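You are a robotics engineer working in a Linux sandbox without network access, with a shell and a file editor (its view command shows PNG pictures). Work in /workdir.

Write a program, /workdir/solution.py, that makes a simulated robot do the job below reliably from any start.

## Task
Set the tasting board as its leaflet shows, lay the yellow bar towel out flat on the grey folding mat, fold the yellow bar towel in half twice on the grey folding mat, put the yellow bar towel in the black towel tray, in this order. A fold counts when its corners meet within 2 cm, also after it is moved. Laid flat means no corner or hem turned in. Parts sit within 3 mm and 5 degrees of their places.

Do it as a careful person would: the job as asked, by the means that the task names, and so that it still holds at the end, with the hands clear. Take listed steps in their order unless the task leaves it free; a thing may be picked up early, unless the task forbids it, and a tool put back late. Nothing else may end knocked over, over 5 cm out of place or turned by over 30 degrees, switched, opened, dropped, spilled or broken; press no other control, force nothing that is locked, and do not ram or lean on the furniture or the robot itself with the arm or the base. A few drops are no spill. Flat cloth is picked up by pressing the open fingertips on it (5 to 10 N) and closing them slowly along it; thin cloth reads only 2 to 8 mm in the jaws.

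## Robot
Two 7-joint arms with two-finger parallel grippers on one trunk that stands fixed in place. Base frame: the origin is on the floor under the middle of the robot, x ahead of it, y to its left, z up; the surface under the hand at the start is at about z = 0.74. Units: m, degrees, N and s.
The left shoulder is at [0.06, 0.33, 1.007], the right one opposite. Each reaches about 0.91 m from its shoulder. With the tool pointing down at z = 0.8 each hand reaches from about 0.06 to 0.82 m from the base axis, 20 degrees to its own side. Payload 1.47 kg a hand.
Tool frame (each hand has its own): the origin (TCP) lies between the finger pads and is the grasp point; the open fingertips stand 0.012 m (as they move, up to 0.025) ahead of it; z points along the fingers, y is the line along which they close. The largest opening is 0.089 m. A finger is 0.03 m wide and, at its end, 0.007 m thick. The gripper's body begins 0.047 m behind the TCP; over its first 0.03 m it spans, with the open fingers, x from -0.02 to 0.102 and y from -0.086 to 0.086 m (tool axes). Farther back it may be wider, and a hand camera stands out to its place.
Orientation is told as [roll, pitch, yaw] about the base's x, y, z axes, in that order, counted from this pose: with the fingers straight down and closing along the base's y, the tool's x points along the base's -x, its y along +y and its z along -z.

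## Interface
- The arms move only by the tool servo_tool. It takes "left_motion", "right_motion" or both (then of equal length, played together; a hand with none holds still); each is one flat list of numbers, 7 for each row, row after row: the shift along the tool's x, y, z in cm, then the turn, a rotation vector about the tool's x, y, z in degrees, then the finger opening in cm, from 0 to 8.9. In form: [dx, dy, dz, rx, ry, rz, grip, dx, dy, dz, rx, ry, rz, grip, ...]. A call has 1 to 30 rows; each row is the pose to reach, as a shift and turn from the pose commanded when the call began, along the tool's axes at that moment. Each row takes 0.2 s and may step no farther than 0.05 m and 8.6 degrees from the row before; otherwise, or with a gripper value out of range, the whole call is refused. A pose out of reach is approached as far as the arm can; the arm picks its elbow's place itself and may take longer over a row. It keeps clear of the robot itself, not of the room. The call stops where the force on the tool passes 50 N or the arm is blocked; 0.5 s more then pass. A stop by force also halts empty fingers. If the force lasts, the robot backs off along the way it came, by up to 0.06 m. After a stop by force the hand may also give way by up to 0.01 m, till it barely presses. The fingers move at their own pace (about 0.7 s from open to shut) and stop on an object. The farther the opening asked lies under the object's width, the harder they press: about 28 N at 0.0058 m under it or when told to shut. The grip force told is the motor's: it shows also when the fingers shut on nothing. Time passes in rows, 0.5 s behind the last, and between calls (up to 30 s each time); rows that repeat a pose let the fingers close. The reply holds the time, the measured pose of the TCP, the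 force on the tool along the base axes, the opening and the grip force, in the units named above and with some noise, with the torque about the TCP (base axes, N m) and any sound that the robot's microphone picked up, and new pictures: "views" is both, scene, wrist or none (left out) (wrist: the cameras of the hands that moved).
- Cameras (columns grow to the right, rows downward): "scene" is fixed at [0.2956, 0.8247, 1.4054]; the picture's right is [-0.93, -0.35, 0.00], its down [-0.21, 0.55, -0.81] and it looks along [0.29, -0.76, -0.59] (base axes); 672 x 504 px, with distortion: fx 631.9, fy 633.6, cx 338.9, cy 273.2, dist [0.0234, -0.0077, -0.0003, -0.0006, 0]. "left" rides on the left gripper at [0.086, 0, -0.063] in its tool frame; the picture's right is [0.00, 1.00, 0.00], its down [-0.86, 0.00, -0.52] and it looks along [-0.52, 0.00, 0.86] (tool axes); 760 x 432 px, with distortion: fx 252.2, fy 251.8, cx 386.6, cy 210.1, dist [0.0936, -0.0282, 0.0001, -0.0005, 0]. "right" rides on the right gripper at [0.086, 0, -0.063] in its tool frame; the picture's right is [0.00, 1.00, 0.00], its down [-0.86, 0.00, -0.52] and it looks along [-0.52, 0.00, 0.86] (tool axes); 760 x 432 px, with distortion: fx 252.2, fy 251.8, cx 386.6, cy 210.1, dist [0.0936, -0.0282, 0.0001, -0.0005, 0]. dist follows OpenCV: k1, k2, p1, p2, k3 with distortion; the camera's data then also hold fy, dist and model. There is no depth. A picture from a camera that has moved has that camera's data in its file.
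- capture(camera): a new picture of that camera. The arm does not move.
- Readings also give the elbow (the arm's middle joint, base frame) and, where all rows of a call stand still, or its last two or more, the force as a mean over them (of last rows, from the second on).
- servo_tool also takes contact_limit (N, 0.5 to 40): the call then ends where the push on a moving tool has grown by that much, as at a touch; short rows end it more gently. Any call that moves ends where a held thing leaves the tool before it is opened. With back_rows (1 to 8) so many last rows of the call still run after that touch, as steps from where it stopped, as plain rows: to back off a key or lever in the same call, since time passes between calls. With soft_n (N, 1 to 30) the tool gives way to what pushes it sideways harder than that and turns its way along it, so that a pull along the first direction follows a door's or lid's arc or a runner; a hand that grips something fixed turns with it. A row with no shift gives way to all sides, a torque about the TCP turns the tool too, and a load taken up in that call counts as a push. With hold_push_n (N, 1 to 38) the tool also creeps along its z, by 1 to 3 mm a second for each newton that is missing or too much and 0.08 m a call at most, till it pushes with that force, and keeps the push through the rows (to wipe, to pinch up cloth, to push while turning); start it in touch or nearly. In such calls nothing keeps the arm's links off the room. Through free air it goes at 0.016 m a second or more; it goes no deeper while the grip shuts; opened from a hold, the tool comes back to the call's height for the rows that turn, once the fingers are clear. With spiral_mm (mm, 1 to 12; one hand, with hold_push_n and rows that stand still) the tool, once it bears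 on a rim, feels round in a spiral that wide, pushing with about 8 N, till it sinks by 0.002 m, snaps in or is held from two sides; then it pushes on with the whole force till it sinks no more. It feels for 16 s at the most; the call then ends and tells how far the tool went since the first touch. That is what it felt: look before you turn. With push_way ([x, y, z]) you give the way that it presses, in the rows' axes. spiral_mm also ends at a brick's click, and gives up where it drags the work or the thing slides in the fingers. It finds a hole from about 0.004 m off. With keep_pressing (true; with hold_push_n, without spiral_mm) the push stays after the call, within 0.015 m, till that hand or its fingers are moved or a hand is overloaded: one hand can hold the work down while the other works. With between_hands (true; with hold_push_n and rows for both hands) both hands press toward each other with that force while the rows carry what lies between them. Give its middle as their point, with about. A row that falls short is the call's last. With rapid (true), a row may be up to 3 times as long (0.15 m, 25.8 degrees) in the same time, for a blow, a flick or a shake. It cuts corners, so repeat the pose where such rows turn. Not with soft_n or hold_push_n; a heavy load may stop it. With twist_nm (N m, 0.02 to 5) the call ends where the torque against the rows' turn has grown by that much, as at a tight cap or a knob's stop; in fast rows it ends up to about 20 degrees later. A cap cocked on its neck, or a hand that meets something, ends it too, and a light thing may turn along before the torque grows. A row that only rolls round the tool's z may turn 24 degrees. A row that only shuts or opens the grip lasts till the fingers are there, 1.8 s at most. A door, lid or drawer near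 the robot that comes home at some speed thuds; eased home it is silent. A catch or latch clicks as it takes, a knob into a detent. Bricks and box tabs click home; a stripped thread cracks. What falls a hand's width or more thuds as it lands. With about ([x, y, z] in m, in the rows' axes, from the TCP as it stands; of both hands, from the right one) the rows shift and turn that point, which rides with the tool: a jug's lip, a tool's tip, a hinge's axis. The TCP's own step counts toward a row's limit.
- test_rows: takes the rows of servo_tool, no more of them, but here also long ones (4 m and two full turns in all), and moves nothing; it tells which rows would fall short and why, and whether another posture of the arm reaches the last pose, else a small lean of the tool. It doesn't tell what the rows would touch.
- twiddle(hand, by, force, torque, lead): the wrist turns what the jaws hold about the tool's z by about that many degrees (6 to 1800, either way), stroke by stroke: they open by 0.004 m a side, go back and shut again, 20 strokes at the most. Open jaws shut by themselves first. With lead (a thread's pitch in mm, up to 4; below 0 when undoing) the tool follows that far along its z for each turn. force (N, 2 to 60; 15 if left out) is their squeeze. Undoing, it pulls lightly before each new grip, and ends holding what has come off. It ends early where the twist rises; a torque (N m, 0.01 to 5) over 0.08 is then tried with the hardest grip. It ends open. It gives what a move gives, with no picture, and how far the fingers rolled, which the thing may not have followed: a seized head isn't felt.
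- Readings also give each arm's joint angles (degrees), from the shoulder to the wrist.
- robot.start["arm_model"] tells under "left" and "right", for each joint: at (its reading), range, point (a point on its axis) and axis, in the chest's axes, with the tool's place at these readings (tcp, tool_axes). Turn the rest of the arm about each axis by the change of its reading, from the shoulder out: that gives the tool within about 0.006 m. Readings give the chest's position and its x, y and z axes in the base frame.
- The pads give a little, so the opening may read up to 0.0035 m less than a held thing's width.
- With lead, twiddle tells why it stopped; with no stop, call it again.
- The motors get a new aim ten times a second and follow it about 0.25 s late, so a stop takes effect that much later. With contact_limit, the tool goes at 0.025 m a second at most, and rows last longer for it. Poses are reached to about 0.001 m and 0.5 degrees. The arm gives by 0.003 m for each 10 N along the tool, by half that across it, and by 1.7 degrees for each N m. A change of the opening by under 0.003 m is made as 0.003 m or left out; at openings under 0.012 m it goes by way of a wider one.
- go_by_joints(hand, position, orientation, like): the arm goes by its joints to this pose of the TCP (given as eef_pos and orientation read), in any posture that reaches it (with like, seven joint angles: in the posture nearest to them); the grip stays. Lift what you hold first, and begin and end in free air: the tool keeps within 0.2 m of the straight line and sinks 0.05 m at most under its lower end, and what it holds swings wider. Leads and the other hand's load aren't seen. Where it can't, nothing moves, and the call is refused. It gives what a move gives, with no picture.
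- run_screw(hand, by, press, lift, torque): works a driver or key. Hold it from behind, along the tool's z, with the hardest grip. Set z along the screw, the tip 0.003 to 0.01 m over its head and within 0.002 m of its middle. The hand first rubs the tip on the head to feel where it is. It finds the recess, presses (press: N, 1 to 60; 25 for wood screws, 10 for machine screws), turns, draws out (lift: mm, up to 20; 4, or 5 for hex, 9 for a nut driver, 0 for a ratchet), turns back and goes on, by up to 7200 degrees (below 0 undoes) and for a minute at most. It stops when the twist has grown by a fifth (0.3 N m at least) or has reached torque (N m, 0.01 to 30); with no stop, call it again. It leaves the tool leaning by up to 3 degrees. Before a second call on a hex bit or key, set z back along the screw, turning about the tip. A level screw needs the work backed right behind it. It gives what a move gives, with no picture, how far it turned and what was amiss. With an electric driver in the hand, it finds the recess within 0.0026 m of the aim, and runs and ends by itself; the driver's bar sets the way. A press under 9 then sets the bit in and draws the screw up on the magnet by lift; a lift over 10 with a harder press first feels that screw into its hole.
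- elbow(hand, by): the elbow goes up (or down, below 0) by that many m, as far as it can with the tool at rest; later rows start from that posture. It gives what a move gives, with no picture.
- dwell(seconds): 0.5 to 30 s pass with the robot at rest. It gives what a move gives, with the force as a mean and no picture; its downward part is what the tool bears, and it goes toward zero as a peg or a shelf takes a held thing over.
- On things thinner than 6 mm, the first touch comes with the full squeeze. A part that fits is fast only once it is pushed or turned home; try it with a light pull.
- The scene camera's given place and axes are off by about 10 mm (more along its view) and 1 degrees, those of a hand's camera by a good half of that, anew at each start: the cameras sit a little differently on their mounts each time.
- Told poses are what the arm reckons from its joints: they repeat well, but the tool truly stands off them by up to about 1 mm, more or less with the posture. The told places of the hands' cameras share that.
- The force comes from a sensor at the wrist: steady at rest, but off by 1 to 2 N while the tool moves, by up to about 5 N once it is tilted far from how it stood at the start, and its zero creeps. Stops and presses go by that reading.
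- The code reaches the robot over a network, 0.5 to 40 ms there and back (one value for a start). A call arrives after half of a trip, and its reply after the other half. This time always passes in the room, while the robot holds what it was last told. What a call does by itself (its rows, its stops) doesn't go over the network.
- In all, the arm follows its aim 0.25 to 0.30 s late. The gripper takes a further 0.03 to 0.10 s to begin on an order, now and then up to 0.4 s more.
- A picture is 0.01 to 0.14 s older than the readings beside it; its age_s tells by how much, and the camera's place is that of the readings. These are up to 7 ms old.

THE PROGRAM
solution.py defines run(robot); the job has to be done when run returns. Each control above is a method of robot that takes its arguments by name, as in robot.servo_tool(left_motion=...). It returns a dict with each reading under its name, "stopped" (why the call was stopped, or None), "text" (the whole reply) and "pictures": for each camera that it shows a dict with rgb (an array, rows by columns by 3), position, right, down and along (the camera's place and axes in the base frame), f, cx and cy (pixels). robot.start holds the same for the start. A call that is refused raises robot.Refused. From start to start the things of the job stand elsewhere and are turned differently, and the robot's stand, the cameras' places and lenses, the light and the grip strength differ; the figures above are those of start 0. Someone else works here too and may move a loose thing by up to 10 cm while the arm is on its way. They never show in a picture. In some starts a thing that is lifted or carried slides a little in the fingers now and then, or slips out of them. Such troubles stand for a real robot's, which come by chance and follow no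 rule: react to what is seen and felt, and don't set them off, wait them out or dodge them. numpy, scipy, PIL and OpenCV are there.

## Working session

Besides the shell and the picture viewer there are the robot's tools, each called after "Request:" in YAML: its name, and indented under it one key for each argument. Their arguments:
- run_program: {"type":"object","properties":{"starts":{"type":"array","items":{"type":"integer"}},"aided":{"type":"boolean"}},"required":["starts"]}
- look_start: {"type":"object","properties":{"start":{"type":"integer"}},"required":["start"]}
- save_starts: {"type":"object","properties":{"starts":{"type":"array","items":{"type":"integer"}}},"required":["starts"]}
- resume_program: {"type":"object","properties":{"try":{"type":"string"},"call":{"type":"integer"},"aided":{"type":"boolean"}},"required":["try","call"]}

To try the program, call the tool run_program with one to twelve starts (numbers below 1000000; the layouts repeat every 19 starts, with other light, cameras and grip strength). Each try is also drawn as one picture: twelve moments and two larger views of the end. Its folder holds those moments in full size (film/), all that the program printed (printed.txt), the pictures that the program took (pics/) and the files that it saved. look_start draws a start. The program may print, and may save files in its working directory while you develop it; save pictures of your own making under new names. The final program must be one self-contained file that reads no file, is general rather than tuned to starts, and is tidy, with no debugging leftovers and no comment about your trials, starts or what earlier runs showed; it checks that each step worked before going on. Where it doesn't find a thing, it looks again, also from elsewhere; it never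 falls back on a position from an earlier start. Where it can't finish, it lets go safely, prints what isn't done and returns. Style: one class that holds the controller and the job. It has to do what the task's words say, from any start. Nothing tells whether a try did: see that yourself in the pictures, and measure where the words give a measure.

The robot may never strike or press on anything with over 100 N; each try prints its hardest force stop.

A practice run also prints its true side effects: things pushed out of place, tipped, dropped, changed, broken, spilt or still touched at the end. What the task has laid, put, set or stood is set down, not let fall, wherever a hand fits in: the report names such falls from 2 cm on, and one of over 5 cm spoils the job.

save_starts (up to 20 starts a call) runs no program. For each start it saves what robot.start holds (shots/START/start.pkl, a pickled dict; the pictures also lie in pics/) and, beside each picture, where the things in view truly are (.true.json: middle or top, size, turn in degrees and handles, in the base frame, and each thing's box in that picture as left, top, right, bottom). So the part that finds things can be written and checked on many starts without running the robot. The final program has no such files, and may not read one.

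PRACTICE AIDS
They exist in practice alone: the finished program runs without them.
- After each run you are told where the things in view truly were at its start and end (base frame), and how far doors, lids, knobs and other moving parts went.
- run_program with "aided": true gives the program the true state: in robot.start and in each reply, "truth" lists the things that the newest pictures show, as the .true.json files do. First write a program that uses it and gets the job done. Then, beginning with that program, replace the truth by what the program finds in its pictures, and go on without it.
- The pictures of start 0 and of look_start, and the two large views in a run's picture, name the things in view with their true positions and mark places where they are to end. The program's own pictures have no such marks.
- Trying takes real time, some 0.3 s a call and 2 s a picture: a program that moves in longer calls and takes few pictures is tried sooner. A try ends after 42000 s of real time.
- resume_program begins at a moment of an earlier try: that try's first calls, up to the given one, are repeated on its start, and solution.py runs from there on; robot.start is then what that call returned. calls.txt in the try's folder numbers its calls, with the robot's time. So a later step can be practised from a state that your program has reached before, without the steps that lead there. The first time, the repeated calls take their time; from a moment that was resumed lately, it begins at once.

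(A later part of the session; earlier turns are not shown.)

Request:
run_program:
  starts: [221,228,229,230,231,233,234,235,243]

```text
start 221: the program ran to its end; ended at 266 s after 171 calls; force stops 0; side effects: none; picture: runs/019_start221/film.png
truly, at the start (base frame, m): tasting board middle [0.417, 0.297, 0.752], turned -92.0 degrees; orange tasting cup middle [0.38, 0.105, 0.766], turned 64.0 degrees; orange name sign middle [0.212, 0.338, 0.78], turned 77.0 degrees; green tasting cup middle [0.287, 0.378, 0.766], turned 44.0 degrees; green name sign middle [0.229, 0.111, 0.78], turned 90.0 degrees; purple tasting cup middle [0.227, 0.197, 0.766], turned 23.0 degrees; purple name sign middle [0.309, 0.3, 0.78], turned -16.0 degrees; cocoa shaker middle [0.291, 0.116, 0.769], turned -162.0 degrees; yellow bar towel middle [0.608, -0.062, 0.744], its own corners [[0.593, 0.13, 0.741], [0.637, -0.019, 0.743], [0.611, -0.149, 0.744], [0.579, 0.064, 0.742]], 44% lying open; grey folding mat top [0.37, -0.15, 0.74], turned 90.0 degrees; black towel tray inside top [0.62, 0.305, 0.744], turned 90.0 degrees; black towel tray middle [0.62, 0.305, 0.752], turned -90.0 degrees; valve rod middle [0.55, 0.75, 0.781], turned -90.0 degrees
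truly, at the end (base frame, m): tasting board middle [0.417, 0.297, 0.752], turned -92.0 degrees; orange tasting cup middle [0.402, 0.387, 0.778], turned -172.0 degrees; orange name sign middle [0.456, 0.385, 0.789], turned 88.0 degrees; green tasting cup middle [0.4, 0.321, 0.778], turned 120.0 degrees; green name sign middle [0.454, 0.319, 0.789], turned -92.0 degrees; purple tasting cup middle [0.397, 0.255, 0.778], turned -31.0 degrees; purple name sign middle [0.452, 0.253, 0.789], turned -92.0 degrees; cocoa shaker middle [0.44, 0.191, 0.781], turned 148.0 degrees; yellow bar towel middle [0.608, -0.062, 0.744], its own corners [[0.593, 0.13, 0.741], [0.637, -0.019, 0.743], [0.611, -0.149, 0.744], [0.579, 0.064, 0.742]], 44% lying open; grey folding mat top [0.37, -0.15, 0.74], turned 90.0 degrees; black towel tray inside top [0.62, 0.305, 0.744], turned 90.0 degrees; orange t-shirt middle [0.36, -0.555, 0.749], its own corners (two of the hem, then the upper outer ends) [[0.388, -0.54, 0.748], [0.466, -0.461, 0.755], [0.44, -0.78, 0.741], [0.461, -0.488, 0.748]], the middle of its top edge [0.484, -0.525, 0.742], 46% lying open; black towel tray middle [0.62, 0.305, 0.752], turned -90.0 degrees

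start 228: the program ran to its end; ended at 120 s after 86 calls; force stops 0; side effects: tb sign purple is still touched; picture: runs/019_start228/film.png
truly, at the start (base frame, m): tasting board middle [0.52, 0.165, 0.752], turned -94.0 degrees; orange tasting cup middle [0.397, 0.114, 0.766], turned 87.0 degrees; orange name sign middle [0.336, 0.132, 0.78], turned -95.0 degrees; green tasting cup middle [0.402, 0.278, 0.766], turned 32.0 degrees; green name sign middle [0.297, 0.345, 0.78], turned 101.0 degrees; purple tasting cup middle [0.405, 0.195, 0.766], turned 90.0 degrees; purple name sign middle [0.54, 0.342, 0.78], turned 102.0 degrees; cocoa shaker middle [0.329, 0.018, 0.769], turned 163.0 degrees; yellow bar towel middle [0.714, -0.174, 0.745], its own corners [[0.669, 0.013, 0.741], [0.736, -0.127, 0.743], [0.731, -0.258, 0.744], [0.666, -0.054, 0.742]], 44% lying open; grey folding mat top [0.47, -0.25, 0.74], turned 90.0 degrees; black towel tray inside top [0.72, 0.205, 0.744], turned 90.0 degrees; black towel tray middle [0.72, 0.205, 0.752], turned -90.0 degrees
truly, at the end (base frame, m): tasting board middle [0.52, 0.169, 0.752], turned -94.0 degrees; orange tasting cup middle [0.397, 0.114, 0.766], turned 87.0 degrees; orange name sign middle [0.562, 0.254, 0.789], turned -94.0 degrees; green tasting cup middle [0.402, 0.278, 0.766], turned 32.0 degrees; green name sign middle [0.558, 0.189, 0.789], turned 86.0 degrees; purple tasting cup middle [0.405, 0.195, 0.766], turned 90.0 degrees; purple name sign middle [0.553, 0.126, 0.79], turned 86.0 degrees; cocoa shaker middle [0.329, 0.018, 0.769], turned 163.0 degrees; yellow bar towel middle [0.714, -0.174, 0.745], its own corners [[0.669, 0.013, 0.741], [0.736, -0.127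, 0.743], [0.731, -0.258, 0.744], [0.666, -0.054, 0.742]], 44% lying open; grey folding mat top [0.47, -0.25, 0.74], turned 90.0 degrees; black towel tray inside top [0.72, 0.205, 0.744], turned 90.0 degrees; black towel tray middle [0.72, 0.205, 0.752], turned -90.0 degrees; orange t-shirt middle [0.46, -0.655, 0.749], its own corners (two of the hem, then the upper outer ends) [[0.488, -0.639, 0.748], [0.566, -0.561, 0.755], [0.54, -0.879, 0.741], [0.561, -0.588, 0.748]], the middle of its top edge [0.584, -0.624, 0.742], 46% lying open; leaflet middle [0.984, 0.15, 0.873], turned -90.0 degrees
Not done: the purple sign does not go into its place

start 229: the program ran to its end; ended at 186 s after 95 calls; force stops 0; side effects: none; picture: runs/019_start229/film.png
truly, at the start (base frame, m): tasting board middle [0.486, 0.126, 0.752], turned -95.0 degrees; orange tasting cup middle [0.372, 0.125, 0.766], turned 72.0 degrees; orange name sign middle [0.267, 0.203, 0.78], turned -82.0 degrees; green tasting cup middle [0.36, 0.414, 0.766], turned -180.0 degrees; green name sign middle [0.285, 0.272, 0.78], turned -74.0 degrees; purple tasting cup middle [0.36, 0.227, 0.766], turned 176.0 degrees; purple name sign middle [0.366, 0.337, 0.78], turned 46.0 degrees; cocoa shaker middle [0.277, 0.091, 0.769], turned 9.0 degrees; yellow bar towel middle [0.683, -0.099, 0.744], its own corners [[0.646, 0.089, 0.741], [0.708, -0.055, 0.743], [0.695, -0.186, 0.744], [0.64, 0.023, 0.742]], 44% lying open; grey folding mat top [0.42, -0.2, 0.74], turned 90.0 degrees; black towel tray inside top [0.67, 0.255, 0.744], turned 90.0 degrees; black towel tray middle [0.67, 0.255, 0.752], turned -90.0 degrees
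truly, at the end (base frame, m): tasting board middle [0.486, 0.126, 0.752], turned -95.0 degrees; orange tasting cup middle [0.372, 0.125, 0.766], turned 72.0 degrees; orange name sign middle [0.531, 0.21, 0.789], turned -95.0 degrees; green tasting cup middle [0.36, 0.414, 0.766], turned -180.0 degrees; green name sign middle [0.525, 0.145, 0.789], turned -95.0 degrees; purple tasting cup middle [0.36, 0.227, 0.766], turned 176.0 degrees; purple name sign middle [0.547, 0.077, 0.759], turned -95.0 degrees; cocoa shaker middle [0.277, 0.091, 0.769], turned 9.0 degrees; yellow bar towel middle [0.683, -0.099, 0.744], its own corners [[0.646, 0.089, 0.741], [0.708, -0.055, 0.743], [0.695, -0.186, 0.744], [0.64, 0.023, 0.742]], 44% lying open; grey folding mat top [0.42, -0.2, 0.74], turned 90.0 degrees; black towel tray inside top [0.67, 0.255, 0.744], turned 90.0 degrees; orange t-shirt middle [0.41, -0.605, 0.749], its own corners (two of the hem, then the upper outer ends) [[0.438, -0.589, 0.748], [0.516, -0.511, 0.755], [0.49, -0.829, 0.741], [0.511, -0.538, 0.748]], the middle of its top edge [0.534, -0.574, 0.742], 46% lying open; black towel tray middle [0.67, 0.255, 0.752], turned -90.0 degrees; valve rod middle [0.6, 0.7, 0.781], turned -90.0 degrees; short post middle [0.525, 0.725, 0.779], turned 90.0 degrees
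Not done: cannot find the purple sign

start 230: the program ran to its end; ended at 232 s after 155 calls; force stops 0; side effects: none; picture: runs/019_start230/film.png
truly, at the start (base frame, m): tasting board middle [0.488, 0.146, 0.752], turned -96.0 degrees; orange tasting cup middle [0.368, 0.069, 0.766], turned -131.0 degrees; orange name sign middle [0.263, 0.222, 0.78], turned -123.0 degrees; green tasting cup middle [0.342, 0.333, 0.766], turned 78.0 degrees; green name sign middle [0.269, 0.316, 0.78], turned -75.0 degrees; purple tasting cup middle [0.342, 0.199, 0.766], turned -59.0 degrees; purple name sign middle [0.36, 0.393, 0.78], turned 179.0 degrees; cocoa shaker middle [0.28, 0.079, 0.769], turned 144.0 degrees; yellow bar towel middle [0.654, -0.14, 0.744], its own corners [[0.624, 0.05, 0.741], [0.678, -0.093, 0.743], [0.664, -0.226, 0.744], [0.616, -0.016, 0.742]], 44% lying open; grey folding mat top [0.42, -0.2, 0.74], turned 90.0 degrees; black towel tray inside top [0.67, 0.255, 0.744], turned 90.0 degrees; black towel tray middle [0.67, 0.255, 0.752], turned -90.0 degrees
truly, at the end (base frame, m): tasting board middle [0.488, 0.146, 0.752], turned -96.0 degrees; orange tasting cup middle [0.479, 0.236, 0.778], turned 173.0 degrees; orange name sign middle [0.534, 0.23, 0.789], turned 84.0 degrees; green tasting cup middle [0.473, 0.17, 0.778], turned -19.0 degrees; green name sign middle [0.527, 0.165, 0.789], turned -96.0 degrees; purple tasting cup middle [0.466, 0.105, 0.778], turned -130.0 degrees; purple name sign middle [0.52, 0.099, 0.789], turned 83.0 degrees; cocoa shaker middle [0.504, 0.038, 0.781], turned 97.0 degrees; yellow bar towel middle [0.654, -0.14, 0.744], its own corners [[0.624, 0.05, 0.741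], [0.678, -0.093, 0.743], [0.664, -0.226, 0.744], [0.616, -0.016, 0.742]], 44% lying open; grey folding mat top [0.42, -0.2, 0.74], turned 90.0 degrees; black towel tray inside top [0.67, 0.255, 0.744], turned 90.0 degrees; orange t-shirt middle [0.41, -0.605, 0.749], its own corners (two of the hem, then the upper outer ends) [[0.438, -0.589, 0.748], [0.516, -0.511, 0.755], [0.49, -0.829, 0.741], [0.511, -0.538, 0.748]], the middle of its top edge [0.534, -0.574, 0.742], 46% lying open

start 231: the program ran to its end; ended at 219 s after 150 calls; force stops 0; side effects: none; picture: runs/019_start231/film.png
truly, at the start (base frame, m): tasting board middle [0.471, 0.235, 0.752], turned -89.0 degrees; orange tasting cup middle [0.348, 0.096, 0.766], turned -114.0 degrees; orange name sign middle [0.29, 0.218, 0.78], turned -66.0 degrees; green tasting cup middle [0.356, 0.356, 0.766], turned -153.0 degrees; green name sign middle [0.263, 0.101, 0.78], turned -81.0 degrees; purple tasting cup middle [0.363, 0.274, 0.766], turned 71.0 degrees; purple name sign middle [0.356, 0.208, 0.78], turned -173.0 degrees; cocoa shaker middle [0.347, 0.162, 0.769], turned -97.0 degrees; yellow bar towel middle [0.669, -0.117, 0.744], its own corners [[0.645, 0.074, 0.741], [0.698, -0.072, 0.743], [0.678, -0.202, 0.743], [0.635, 0.007, 0.742]], 43% lying open; grey folding mat top [0.42, -0.2, 0.74], turned 90.0 degrees; black towel tray inside top [0.67, 0.255, 0.744], turned 90.0 degrees; black towel tray middle [0.67, 0.255, 0.752], turned -90.0 degrees
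truly, at the end (base frame, m): tasting board middle [0.471, 0.235, 0.752], turned -89.0 degrees; orange tasting cup middle [0.45, 0.322, 0.778], turned -153.0 degrees; orange name sign middle [0.505, 0.324, 0.789], turned -89.0 degrees; green tasting cup middle [0.452, 0.257, 0.778], turned 163.0 degrees; green name sign middle [0.507, 0.258, 0.789], turned -88.0 degrees; purple tasting cup middle [0.454, 0.191, 0.778], turned -8.0 degrees; purple name sign middle [0.508, 0.192, 0.789], turned 92.0 degrees; cocoa shaker middle [0.5, 0.13, 0.781], turned -155.0 degrees; yellow bar towel middle [0.669, -0.117, 0.744], its own corners [[0.645, 0.074, 0.741], [0.698, -0.072, 0.743], [0.678, -0.202, 0.743], [0.635, 0.007, 0.742]], 43% lying open; grey folding mat top [0.42, -0.2, 0.74], turned 90.0 degrees; black towel tray inside top [0.67, 0.255, 0.744], turned 90.0 degrees; orange t-shirt middle [0.41, -0.605, 0.749], its own corners (two of the hem, then the upper outer ends) [[0.438, -0.589, 0.748], [0.516, -0.511, 0.755], [0.49, -0.829, 0.741], [0.511, -0.538, 0.748]], the middle of its top edge [0.534, -0.574, 0.742], 46% lying open

start 233: the program ran to its end; ended at 274 s after 176 calls; force stops 0; side effects: none; picture: runs/019_start233/film.png
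truly, at the start (base frame, m): tasting board middle [0.421, 0.146, 0.752], turned -84.0 degrees; orange tasting cup middle [0.258, 0.206, 0.766], turned 91.0 degrees; orange name sign middle [0.282, 0.427, 0.78], turned -8.0 degrees; green tasting cup middle [0.234, 0.364, 0.766], turned -144.0 degrees; green name sign middle [0.314, 0.289, 0.78], turned 112.0 degrees; purple tasting cup middle [0.261, 0.136, 0.766], turned 3.0 degrees; purple name sign middle [0.318, 0.133, 0.78], turned -104.0 degrees; cocoa shaker middle [0.342, 0.428, 0.769], turned -96.0 degrees; yellow bar towel middle [0.634, -0.071, 0.744], its own corners [[0.592, 0.116, 0.741], [0.657, -0.024, 0.743], [0.652, -0.153, 0.743], [0.588, 0.05, 0.742]], 44% lying open; grey folding mat top [0.37, -0.15, 0.74], turned 90.0 degrees; black towel tray inside top [0.62, 0.305, 0.744], turned 90.0 degrees; black towel tray middle [0.62, 0.305, 0.752], turned -90.0 degrees
truly, at the end (base frame, m): tasting board middle [0.421, 0.145, 0.752], turned -84.0 degrees; orange tasting cup middle [0.394, 0.231, 0.778], turned 69.0 degrees; orange name sign middle [0.449, 0.237, 0.789], turned -84.0 degrees; green tasting cup middle [0.401, 0.166, 0.778], turned 121.0 degrees; green name sign middle [0.455, 0.171, 0.789], turned 96.0 degrees; purple tasting cup middle [0.407, 0.1, 0.778], turned -37.0 degrees; purple name sign middle [0.461, 0.105, 0.789], turned -84.0 degrees; cocoa shaker middle [0.458, 0.042, 0.781], turned 160.0 degrees; yellow bar towel middle [0.634, -0.071, 0.744], its own corners [[0.592, 0.116, 0.741], [0.657, -0.024, 0.743], [0.652, -0.153, 0.743], [0.588, 0.05, 0.742]], 44% lying open; grey folding mat top [0.37, -0.15, 0.74], turned 90.0 degrees; black towel tray inside top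 [0.62, 0.305, 0.744], turned 90.0 degrees; orange t-shirt middle [0.36, -0.555, 0.749], its own corners (two of the hem, then the upper outer ends) [[0.388, -0.539, 0.748], [0.466, -0.461, 0.755], [0.44, -0.779, 0.741], [0.461, -0.488, 0.748]], the middle of its top edge [0.484, -0.524, 0.742], 46% lying open; black towel tray middle [0.62, 0.305, 0.752], turned -90.0 degrees

start 234: the program ran to its end; ended at 256 s after 166 calls; force stops 0; side effects: none; picture: runs/019_start234/film.png
truly, at the start (base frame, m): tasting board middle [0.515, 0.138, 0.752], turned -86.0 degrees; orange tasting cup middle [0.405, 0.16, 0.766], turned 90.0 degrees; orange name sign middle [0.317, 0.201, 0.78], turned 88.0 degrees; green tasting cup middle [0.399, 0.271, 0.766], turned 36.0 degrees; green name sign middle [0.315, 0.119, 0.78], turned -28.0 degrees; purple tasting cup middle [0.337, 0.366, 0.766], turned 32.0 degrees; purple name sign middle [0.382, 0.072, 0.78], turned 135.0 degrees; cocoa shaker middle [0.328, 0.055, 0.769], turned 174.0 degrees; yellow bar towel middle [0.711, -0.095, 0.744], its own corners [[0.67, 0.093, 0.741], [0.736, -0.049, 0.743], [0.727, -0.177, 0.743], [0.666, 0.026, 0.742]], 44% lying open; grey folding mat top [0.47, -0.2, 0.74], turned 90.0 degrees; black towel tray inside top [0.72, 0.255, 0.744], turned 90.0 degrees; black towel tray middle [0.72, 0.255, 0.752], turned -90.0 degrees
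truly, at the end (base frame, m): tasting board middle [0.515, 0.138, 0.752], turned -86.0 degrees; orange tasting cup middle [0.491, 0.225, 0.778], turned 30.0 degrees; orange name sign middle [0.546, 0.229, 0.789], turned 94.0 degrees; green tasting cup middle [0.496, 0.159, 0.778], turned -41.0 degrees; green name sign middle [0.55, 0.164, 0.789], turned -86.0 degrees; purple tasting cup middle [0.5, 0.094, 0.778], turned -61.0 degrees; purple name sign middle [0.555, 0.098, 0.789], turned 94.0 degrees; cocoa shaker middle [0.55, 0.035, 0.781], turned 134.0 degrees; yellow bar towel middle [0.711, -0.095, 0.744], its own corners [[0.67, 0.093, 0.741], [0.736, -0.049, 0.743], [0.727, -0.177, 0.743], [0.666, 0.026, 0.742]], 44% lying open; grey folding mat top [0.47, -0.2, 0.74], turned 90.0 degrees; black towel tray inside top [0.72, 0.255, 0.744], turned 90.0 degrees; orange t-shirt middle [0.46, -0.605, 0.749], its own corners (two of the hem, then the upper outer ends) [[0.488, -0.589, 0.748], [0.566, -0.511, 0.755], [0.54, -0.829, 0.741], [0.561, -0.538, 0.748]], the middle of its top edge [0.584, -0.574, 0.742], 46% lying open

start 235: the program ran to its end; ended at 99 s after 68 calls; force stops 0; side effects: tb sign green is still touched; picture: runs/019_start235/film.png
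truly, at the start (base frame, m): tasting board middle [0.421, 0.279, 0.752], turned -91.0 degrees; orange tasting cup middle [0.309, 0.239, 0.766], turned 108.0 degrees; orange name sign middle [0.333, 0.335, 0.78], turned -93.0 degrees; green tasting cup middle [0.313, 0.411, 0.766], turned 69.0 degrees; green name sign middle [0.232, 0.25, 0.78], turned 50.0 degrees; purple tasting cup middle [0.257, 0.324, 0.766], turned 100.0 degrees; purple name sign middle [0.232, 0.141, 0.78], turned 171.0 degrees; cocoa shaker middle [0.306, 0.132, 0.769], turned -51.0 degrees; yellow bar towel middle [0.601, -0.068, 0.744], its own corners [[0.566, 0.121, 0.741], [0.628, -0.02, 0.743], [0.617, -0.151, 0.744], [0.56, 0.055, 0.742]], 44% lying open; grey folding mat top [0.37, -0.15, 0.74], turned 90.0 degrees; black towel tray inside top [0.62, 0.305, 0.744], turned 90.0 degrees; black towel tray middle [0.62, 0.305, 0.752], turned -90.0 degrees
truly, at the end (base frame, m): tasting board middle [0.421, 0.281, 0.752], turned -90.0 degrees; orange tasting cup middle [0.309, 0.239, 0.766], turned 108.0 degrees; orange name sign middle [0.458, 0.369, 0.789], turned -91.0 degrees; green tasting cup middle [0.313, 0.411, 0.766], turned 69.0 degrees; green name sign middle [0.458, 0.304, 0.798], turned -91.0 degrees; purple tasting cup middle [0.257, 0.324, 0.766], turned 100.0 degrees; purple name sign middle [0.232, 0.141, 0.78], turned 171.0 degrees; cocoa shaker middle [0.306, 0.132, 0.769], turned -51.0 degrees; yellow bar towel middle [0.601, -0.068, 0.744], its own corners [[0.566, 0.121, 0.741], [0.628, -0.02, 0.743], [0.617, -0.151, 0.744], [0.56, 0.055, 0.742]], 44% lying open; grey folding mat top [0.37, -0.15, 0.74], turned 90.0 degrees; black towel tray inside top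 [0.62, 0.305, 0.744], turned 90.0 degrees; black towel tray middle [0.62, 0.305, 0.752], turned -90.0 degrees; orange t-shirt middle [0.36, -0.555, 0.749], its own corners (two of the hem, then the upper outer ends) [[0.388, -0.539, 0.748], [0.466, -0.461, 0.755], [0.44, -0.779, 0.741], [0.461, -0.488, 0.748]], the middle of its top edge [0.484, -0.524, 0.742], 46% lying open; leaflet middle [0.876, 0.248, 0.873], turned -92.0 degrees
Not done: the green sign does not go into its place

start 243: the program ran to its end; ended at 249 s after 158 calls; force stops 0; side effects: none; picture: runs/019_start243/film.png
truly, at the start (base frame, m): tasting board middle [0.427, 0.114, 0.752], turned 83.0 degrees; orange tasting cup middle [0.428, 0.308, 0.766], turned -7.0 degrees; orange name sign middle [0.234, 0.349, 0.78], turned -15.0 degrees; green tasting cup middle [0.41, 0.382, 0.766], turned -86.0 degrees; green name sign middle [0.223, 0.194, 0.78], turned -130.0 degrees; purple tasting cup middle [0.265, 0.286, 0.766], turned 77.0 degrees; purple name sign middle [0.267, 0.117, 0.78], turned 54.0 degrees; cocoa shaker middle [0.35, 0.406, 0.769], turned -18.0 degrees; yellow bar towel middle [0.656, -0.049, 0.744], its own corners [[0.609, 0.137, 0.741], [0.68, 0.001, 0.743], [0.676, -0.13, 0.743], [0.607, 0.07, 0.742]], 44% lying open; grey folding mat top [0.37, -0.15, 0.74], turned 90.0 degrees; black towel tray inside top [0.62, 0.305, 0.744], turned 90.0 degrees; black towel tray middle [0.62, 0.305, 0.752], turned -90.0 degrees
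truly, at the end (base frame, m): tasting board middle [0.427, 0.114, 0.752], turned 83.0 degrees; orange tasting cup middle [0.435, 0.024, 0.778], turned -60.0 degrees; orange name sign middle [0.38, 0.03, 0.789], turned -97.0 degrees; green tasting cup middle [0.443, 0.09, 0.778], turned 168.0 degrees; green name sign middle [0.388, 0.096, 0.789], turned 83.0 degrees; purple tasting cup middle [0.45, 0.154, 0.778], turned -7.0 degrees; purple name sign middle [0.396, 0.161, 0.789], turned 84.0 degrees; cocoa shaker middle [0.412, 0.221, 0.781], turned -129.0 degrees; yellow bar towel middle [0.656, -0.049, 0.744], its own corners [[0.609, 0.137, 0.741], [0.68, 0.001, 0.743], [0.676, -0.13, 0.743], [0.607, 0.07, 0.742]], 44% lying open; grey folding mat top [0.37, -0.15, 0.74], turned 90.0 degrees; black towel tray inside top [0.62, 0.305, 0.744], turned 90.0 degrees; orange t-shirt middle [0.36, -0.555, 0.749], its own corners (two of the hem, then the upper outer ends) [[0.388, -0.539, 0.748], [0.466, -0.461, 0.755], [0.44, -0.779, 0.741], [0.461, -0.488, 0.748]], the middle of its top edge [0.484, -0.524, 0.742], 46% lying open; black towel tray middle [0.62, 0.305, 0.752], turned -90.0 degrees
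```

```bash
cd /workdir; ls; wc -l src/*.py; cat src/00_head.py src/10_things.py src/20_arms.py
```

```text
dev
pics
runs
shots
solution.py
src
start0
tmp
   95 src/00_head.py
   61 src/10_things.py
  101 src/20_arms.py
  178 src/30_see.py
  235 src/40_board.py
   10 src/90_run.py
  680 total
"""Set the tasting board, then lay out, fold and stow the bar towel."""
import itertools

import cv2
import numpy as np
from numpy.linalg import norm
from scipy import ndimage
from scipy.spatial.transform import Rotation

LEFT, RIGHT = 'left', 'right'
HANDS = (LEFT, RIGHT)
SIDE = {LEFT: 1, RIGHT: -1}
SHOULDER = {hand: np.array([0.06, 0.33 * SIDE[hand]]) for hand in HANDS}
TABLE = 0.74
OPEN = 0.089


def vec(*values):
    return np.array(values, float)


def unit(heading):
    return vec(np.cos(np.radians(heading)), np.sin(np.radians(heading)))


def heading(v):
    return float(np.degrees(np.arctan2(v[1], v[0])))


def wrap(angle, period=360):
    return (angle + period / 2) % period - period / 2


def ramp(x, zero, one):
    return np.clip((x - zero) / (one - zero), 0, 1)


def frame(xy, yaw=0.0, z=TABLE):
    """4 x 4 pose of an upright thing."""
    pose = np.eye(4)
    pose[:3, :3] = Rotation.from_euler('z', yaw, degrees=True).as_matrix()
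    pose[:3, 3] = xy[0], xy[1], z
    return pose


def carry(pose, points):
    return np.asarray(points) @ pose[:3, :3].T + pose[:3, 3]


def circle(radius, z, x=0.0, y=0.0):
    turn = np.linspace(0, 2 * np.pi, 33)
    return np.stack([x + radius * np.cos(turn), y + radius * np.sin(turn), np.full(33, z)], 1)


def rectangle(half_x, half_y, z, x=0.0, y=0.0):
    return np.array([(x + i * half_x, y + j * half_y, z)
                     for i, j in ((1, 1), (-1, 1), (-1, -1), (1, -1), (1, 1))])


def block(half_x, half_y, foot, top, x=0.0, y=0.0):
    return np.vstack([rectangle(half_x, half_y, z, x, y)[:4] for z in (foot, top)])


def lathe(*profile):
    return np.vstack([circle(radius, z)[:-1] for radius, z in profile])


def aim(xy, z, yaw, lean=(0, 0)):
    """A hand's pose: place, turn about the vertical, and the way (degrees) that the fingers lean."""
    return vec(xy[0], xy[1], z, yaw, *lean)


def matrix(pose):
    turn = Rotation.from_rotvec([pose[5], -pose[4], 0], degrees=True) * Rotation.from_euler('z', pose[3], degrees=True)
    tool = np.eye(4)
    tool[:3, :3], tool[:3, 3] = turn.as_matrix() * (-1, 1, -1), pose[:3]
    return tool


def unmatrix(tool, near):
    """The hand's pose for a 4 x 4 tool pose, with the yaw nearest to the given one."""
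    lean = unit(heading(tool[:2, 2])) * np.degrees(np.arccos(np.clip(-tool[2, 2], -1, 1)))
    upright = Rotation.from_rotvec([-lean[1], lean[0], 0], degrees=True).apply(-tool[:3, 0])
    return aim(tool[:2, 3], tool[2, 3], near + wrap(heading(upright) - near), lean)


def easy_yaw(hand, xy):
    """The middle of the wrist's range over this place; it turns 170 degrees to either side."""
    return heading(vec(*xy[:2]) - SHOULDER[hand]) + 180 * SIDE[hand]


def tip_length(width):
    return float(np.interp(width, *FINGERTIP))


def spots(colour, weight, points):
    """A clue to a thing: this colour is seen at these points of it (or not, with a weight below 0)."""
    return colour, weight, np.array(list(points), float)


def grid(xs, ys, z):
    return itertools.product(xs, ys, [z])


# How far the fingertips stand ahead of the tool's origin, by opening.
FINGERTIP = (0, 0.02, 0.03, 0.04, 0.05, 0.07, OPEN), (0.0245, 0.0255, 0.0254, 0.0246, 0.0233, 0.019, 0.0125)
# Hue, its spread, and the least saturation.
HUES = {'orange': (14, 8, 0.38), 'green': (140, 26, 0.25), 'purple': (277, 24, 0.25), 'wood': (38, 16, 0.2)}
WORK_AREA = (0.12, 0.80), (-0.20, 0.64)

# The board's x runs toward the shaker's end and its y toward the signs' slots.
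COLUMNS = {'orange': -0.0885, 'green': -0.0225, 'purple': 0.0435}
CUP_ROW, SIGN_ROW, SHAKER_SEAT = -0.0188, 0.0362, (0.1055, 0.0273)
BOARD = {
    'solids': [], 'step': 0.005, 'turns': range(0, 180, 5), 'size': 0.03,
    'lines': [line for x in COLUMNS.values() for line in (
        circle(0.022, 0.019, x, CUP_ROW), circle(0.0256, 0.019, x, CUP_ROW),
        rectangle(0.0187, 0.0089, 0.019, x, SIGN_ROW))]
    + [circle(0.0143, 0.024, *SHAKER_SEAT), circle(0.0183, 0.024, *SHAKER_SEAT),
       rectangle(0.105, 0.016, 0.019, -0.0225, 0.0365),
       np.c_[[-0.1275, -0.1275, 0.1275, 0.1275], [0.02, -0.0525, -0.0525, 0.0525], [0.011] * 4]],
    'clues': [spots('wood', 1, grid(np.arange(-0.12, 0.121, 0.01), np.arange(-0.045, 0.046, 0.01), 0.015)),
              spots('wood', -0.7, grid(np.arange(-0.12, 0.121, 0.01), (-0.065, 0.065), 0.015)),
              spots('wood', -0.3, grid((-0.14, 0.14), np.arange(-0.045, 0.046, 0.01), 0.015))]}
# A part's origin is the middle of its foot. hold: how high on it the fingertips come.
# floor: the height of its seat over the table; rim: the seat's depth.
SIGN = {
    'solids': [block(0.0178, 0.0079, 0, 0.016), block(0.0118, 0.0038, 0.016, 0.054),
               block(0.0248, 0.0039, 0.054, 0.08)],
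    'lines': [rectangle(0.0248, 0.0039, 0.08), rectangle(0.0178, 0.0079, 0.016)],
    'step': 0.0025, 'turns': range(0, 180, 10), 'size': 0.025,
    'height': 0.08, 'width': 0.008, 'opening': 0.03, 'hold': 0.057, 'floor': 0.009, 'rim': 0.01,
    'clues': [spots('own', 0.35, grid(np.arange(-0.02, 0.021, 0.005), [0], 0.076)),
              spots('own', 0.35, grid(np.arange(-0.02, 0.021, 0.005), [0], 0.058)),
              spots('own', 0.3, grid((-0.008, 0, 0.008), [0], 0.034)),
              spots('own', -0.3, grid((-0.023, 0.023), [0], 0.034)),
              spots('own', -0.3, grid((-0.01, 0, 0.01), (-0.014, 0.014), 0.058))]}
CUP = {
    'solids': [lathe((0.0197, 0), (0.0222, 0.012), (0.024, 0.03), (0.026, 0.052))],
    'lines': [circle(0.0231, 0.052)], 'step': 0.003, 'turns': [0], 'size': 0.026,
    'height': 0.052, 'width': 0.052, 'opening': 0.066, 'hold': 0.037, 'floor': 0.012, 'rim': 0.007,
    'clues': [spots('own', 0.7, circle(0.0245, 0.052)), spots('own', 0.3, circle(0.021, 0.025)),
              spots('white', 0.3, circle(0.016, 0.052)), spots('own', -0.6, circle(0.012, 0.052))]}
SHAKER = {
    'solids': [lathe((0.0127, 0), (0.0132, 0.054), (0.0102, 0.058))],
    'lines': [circle(0.0102, 0.058)], 'step': 0.003, 'turns': [0], 'size': 0.013,
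    'height': 0.058, 'width': 0.026, 'opening': 0.042, 'hold': 0.034, 'floor': 0.012, 'rim': 0.012,
    'clues': [spots('white', 0.3, circle(0.005, 0.058)), spots('white', 0.3, circle(0.005, 0.02)),
              spots('edge', 0.6, circle(0.0105, 0.058)), spots('edge', -0.4, circle(0.003, 0.058)),
              spots('white', -0.2, circle(0.022, 0.058))]}
# The leaflet's order of work: name -> shape, colour and place on the board.
PARTS = {**{f'{colour} sign': (SIGN, colour, (x, SIGN_ROW)) for colour, x in COLUMNS.items()},
         **{f'{colour} cup': (CUP, colour, (x, CUP_ROW)) for colour, x in COLUMNS.items()},
         'shaker': (SHAKER, 'white', SHAKER_SEAT)}


class Job:
    """The arms' controller, the eyes and the steps of the job. A step that fails raises RuntimeError."""

    def __init__(self, robot):
        self.robot = robot
        self.reading = robot.start
        self.grip = {hand: self.width(hand) for hand in HANDS}
        self.told = {hand: unmatrix(self.tool(hand), self.wrist_yaw(hand)) for hand in HANDS}
        self.mount = {hand: np.zeros(6) for hand in HANDS}
        self.board = None
        self.parts = {}
        self.held = None

    # ------------------------------------------------------------------ arms

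    def tool(self, hand):
        tool = np.eye(4)
        turn = Rotation.from_euler('xyz', self.reading[hand + '_orientation'], degrees=True)
        tool[:3, :3], tool[:3, 3] = turn.as_matrix() * (-1, 1, -1), self.reading[hand + '_eef_pos']
        return tool

    def wrist_yaw(self, hand):
        """Roughly the hand's yaw, counted through whole turns as the last joint stands."""
        return easy_yaw(hand, self.reading[hand + '_eef_pos']) + SIDE[hand] * self.reading[hand + '_joint angles'][6]

    def pose(self, hand):
        return unmatrix(self.tool(hand), self.told[hand][3])

    def shifted(self, hand, xy=(0, 0), up=0.0):
        return self.told[hand] + (*xy, up, 0, 0, 0)

    def width(self, hand):
        return self.reading[hand + '_width']

    @staticmethod
    def rows(origin, steps):
        """The controller's rows for (pose, opening) steps."""
        rows = []
        for pose, width in steps:
            step = np.linalg.inv(matrix(origin)) @ matrix(pose)
            turn = Rotation.from_matrix(step[:3, :3]).as_rotvec(degrees=True)
            rows += [*step[:3, 3] * 100, *turn, np.clip(width * 100, 0, 8.9)]
        return [float(number) for number in rows]

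    def play(self, steps, **options):
        """Run each hand's steps, all hands together. Returns whether they ran to their end."""
        for first in range(0, min(map(len, steps.values())), 30):
            batch = {hand: steps[hand][first:first + 30] for hand in steps}
            motions = {hand + '_motion': self.rows(self.told[hand], batch[hand]) for hand in steps}
            self.reading = self.robot.servo_tool(**motions, **options)
            ended = self.reading['stopped'] or 'out of reach' in self.reading['text']
            for hand in steps:
                goal, self.grip[hand] = batch[hand][-1]
                self.told[hand][3] = goal[3] if not ended else self.wrist_yaw(hand)
                error = self.pose(hand) - goal
                self.told[hand] = goal + error * (1 if ended or options or norm(error[:3]) > 0.003 else 0.3)
            if ended:
                return False
        return True

    def steps(self, ways, pace=0.04, rest=0, ease=True):
        """Even steps from where the hands are through their waypoints, which they pass together."""
        knots = {hand: np.array([self.told[hand], *way]) for hand, way in ways.items()}
        legs = np.diff(list(knots.values()), axis=1)
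        cost = np.maximum(norm(legs[..., :3], axis=2) / pace, norm(legs[..., 3:], axis=2) / 7.5).max(0) + 1e-6
        marks = np.r_[0, np.cumsum(cost)]
        speed = np.ones(int(np.ceil(marks[-1])))
        if ease and len(speed) > 1:
            speed = np.r_[0.25, 0.6, speed[2:], 0.75, 0.45, 0.15]
        times = np.r_[np.cumsum(speed) / speed.sum(), np.ones(rest)] * marks[-1]
        return {hand: [(pose, self.grip[hand]) for pose in np.stack([np.interp(times, marks, k) for k in way.T], 1)]
                for hand, way in knots.items()}

    def move(self, ways, pace=0.04, rest=0, grip=None):
        if grip is not None:
            self.grip.update(dict.fromkeys(ways, grip))
        return self.play(self.steps(ways, pace, rest))

    def go(self, hand, *way, **options):
        return self.move({hand: way or [self.told[hand]]}, **options)

    def feel(self, hand, pose, force, pace=0.004):
        """Go toward a pose until something is touched. Returns whether it was."""
        self.play(self.steps({hand: [pose]}, pace, ease=False), contact_limit=force)
        return bool(self.reading['stopped'])

    def reaches(self, hand, *way):
        """Whether the hand can follow this way from where it is."""
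        steps = self.steps({hand: way}, ease=False)[hand]
        steps = steps[::-1][::len(steps) // 30 + 1][::-1]
        reply = self.robot.test_rows(**{hand + '_motion': self.rows(self.told[hand], steps)})
        return 'would fall short' not in reply['text']

    def travel(self, goals, clear=0.93, grip=None):
        """Rise to a height that is clear of everything, cross over, and come down on the goals."""
        ways = {}
        for hand, goal in goals.items():
            here = self.told[hand]
            ways[hand] = [aim(pose[:2], max(pose[2], clear), pose[3], pose[4:]) for pose in (here, goal)] + [goal]
        return self.move(ways, rest=1, grip=grip)
```

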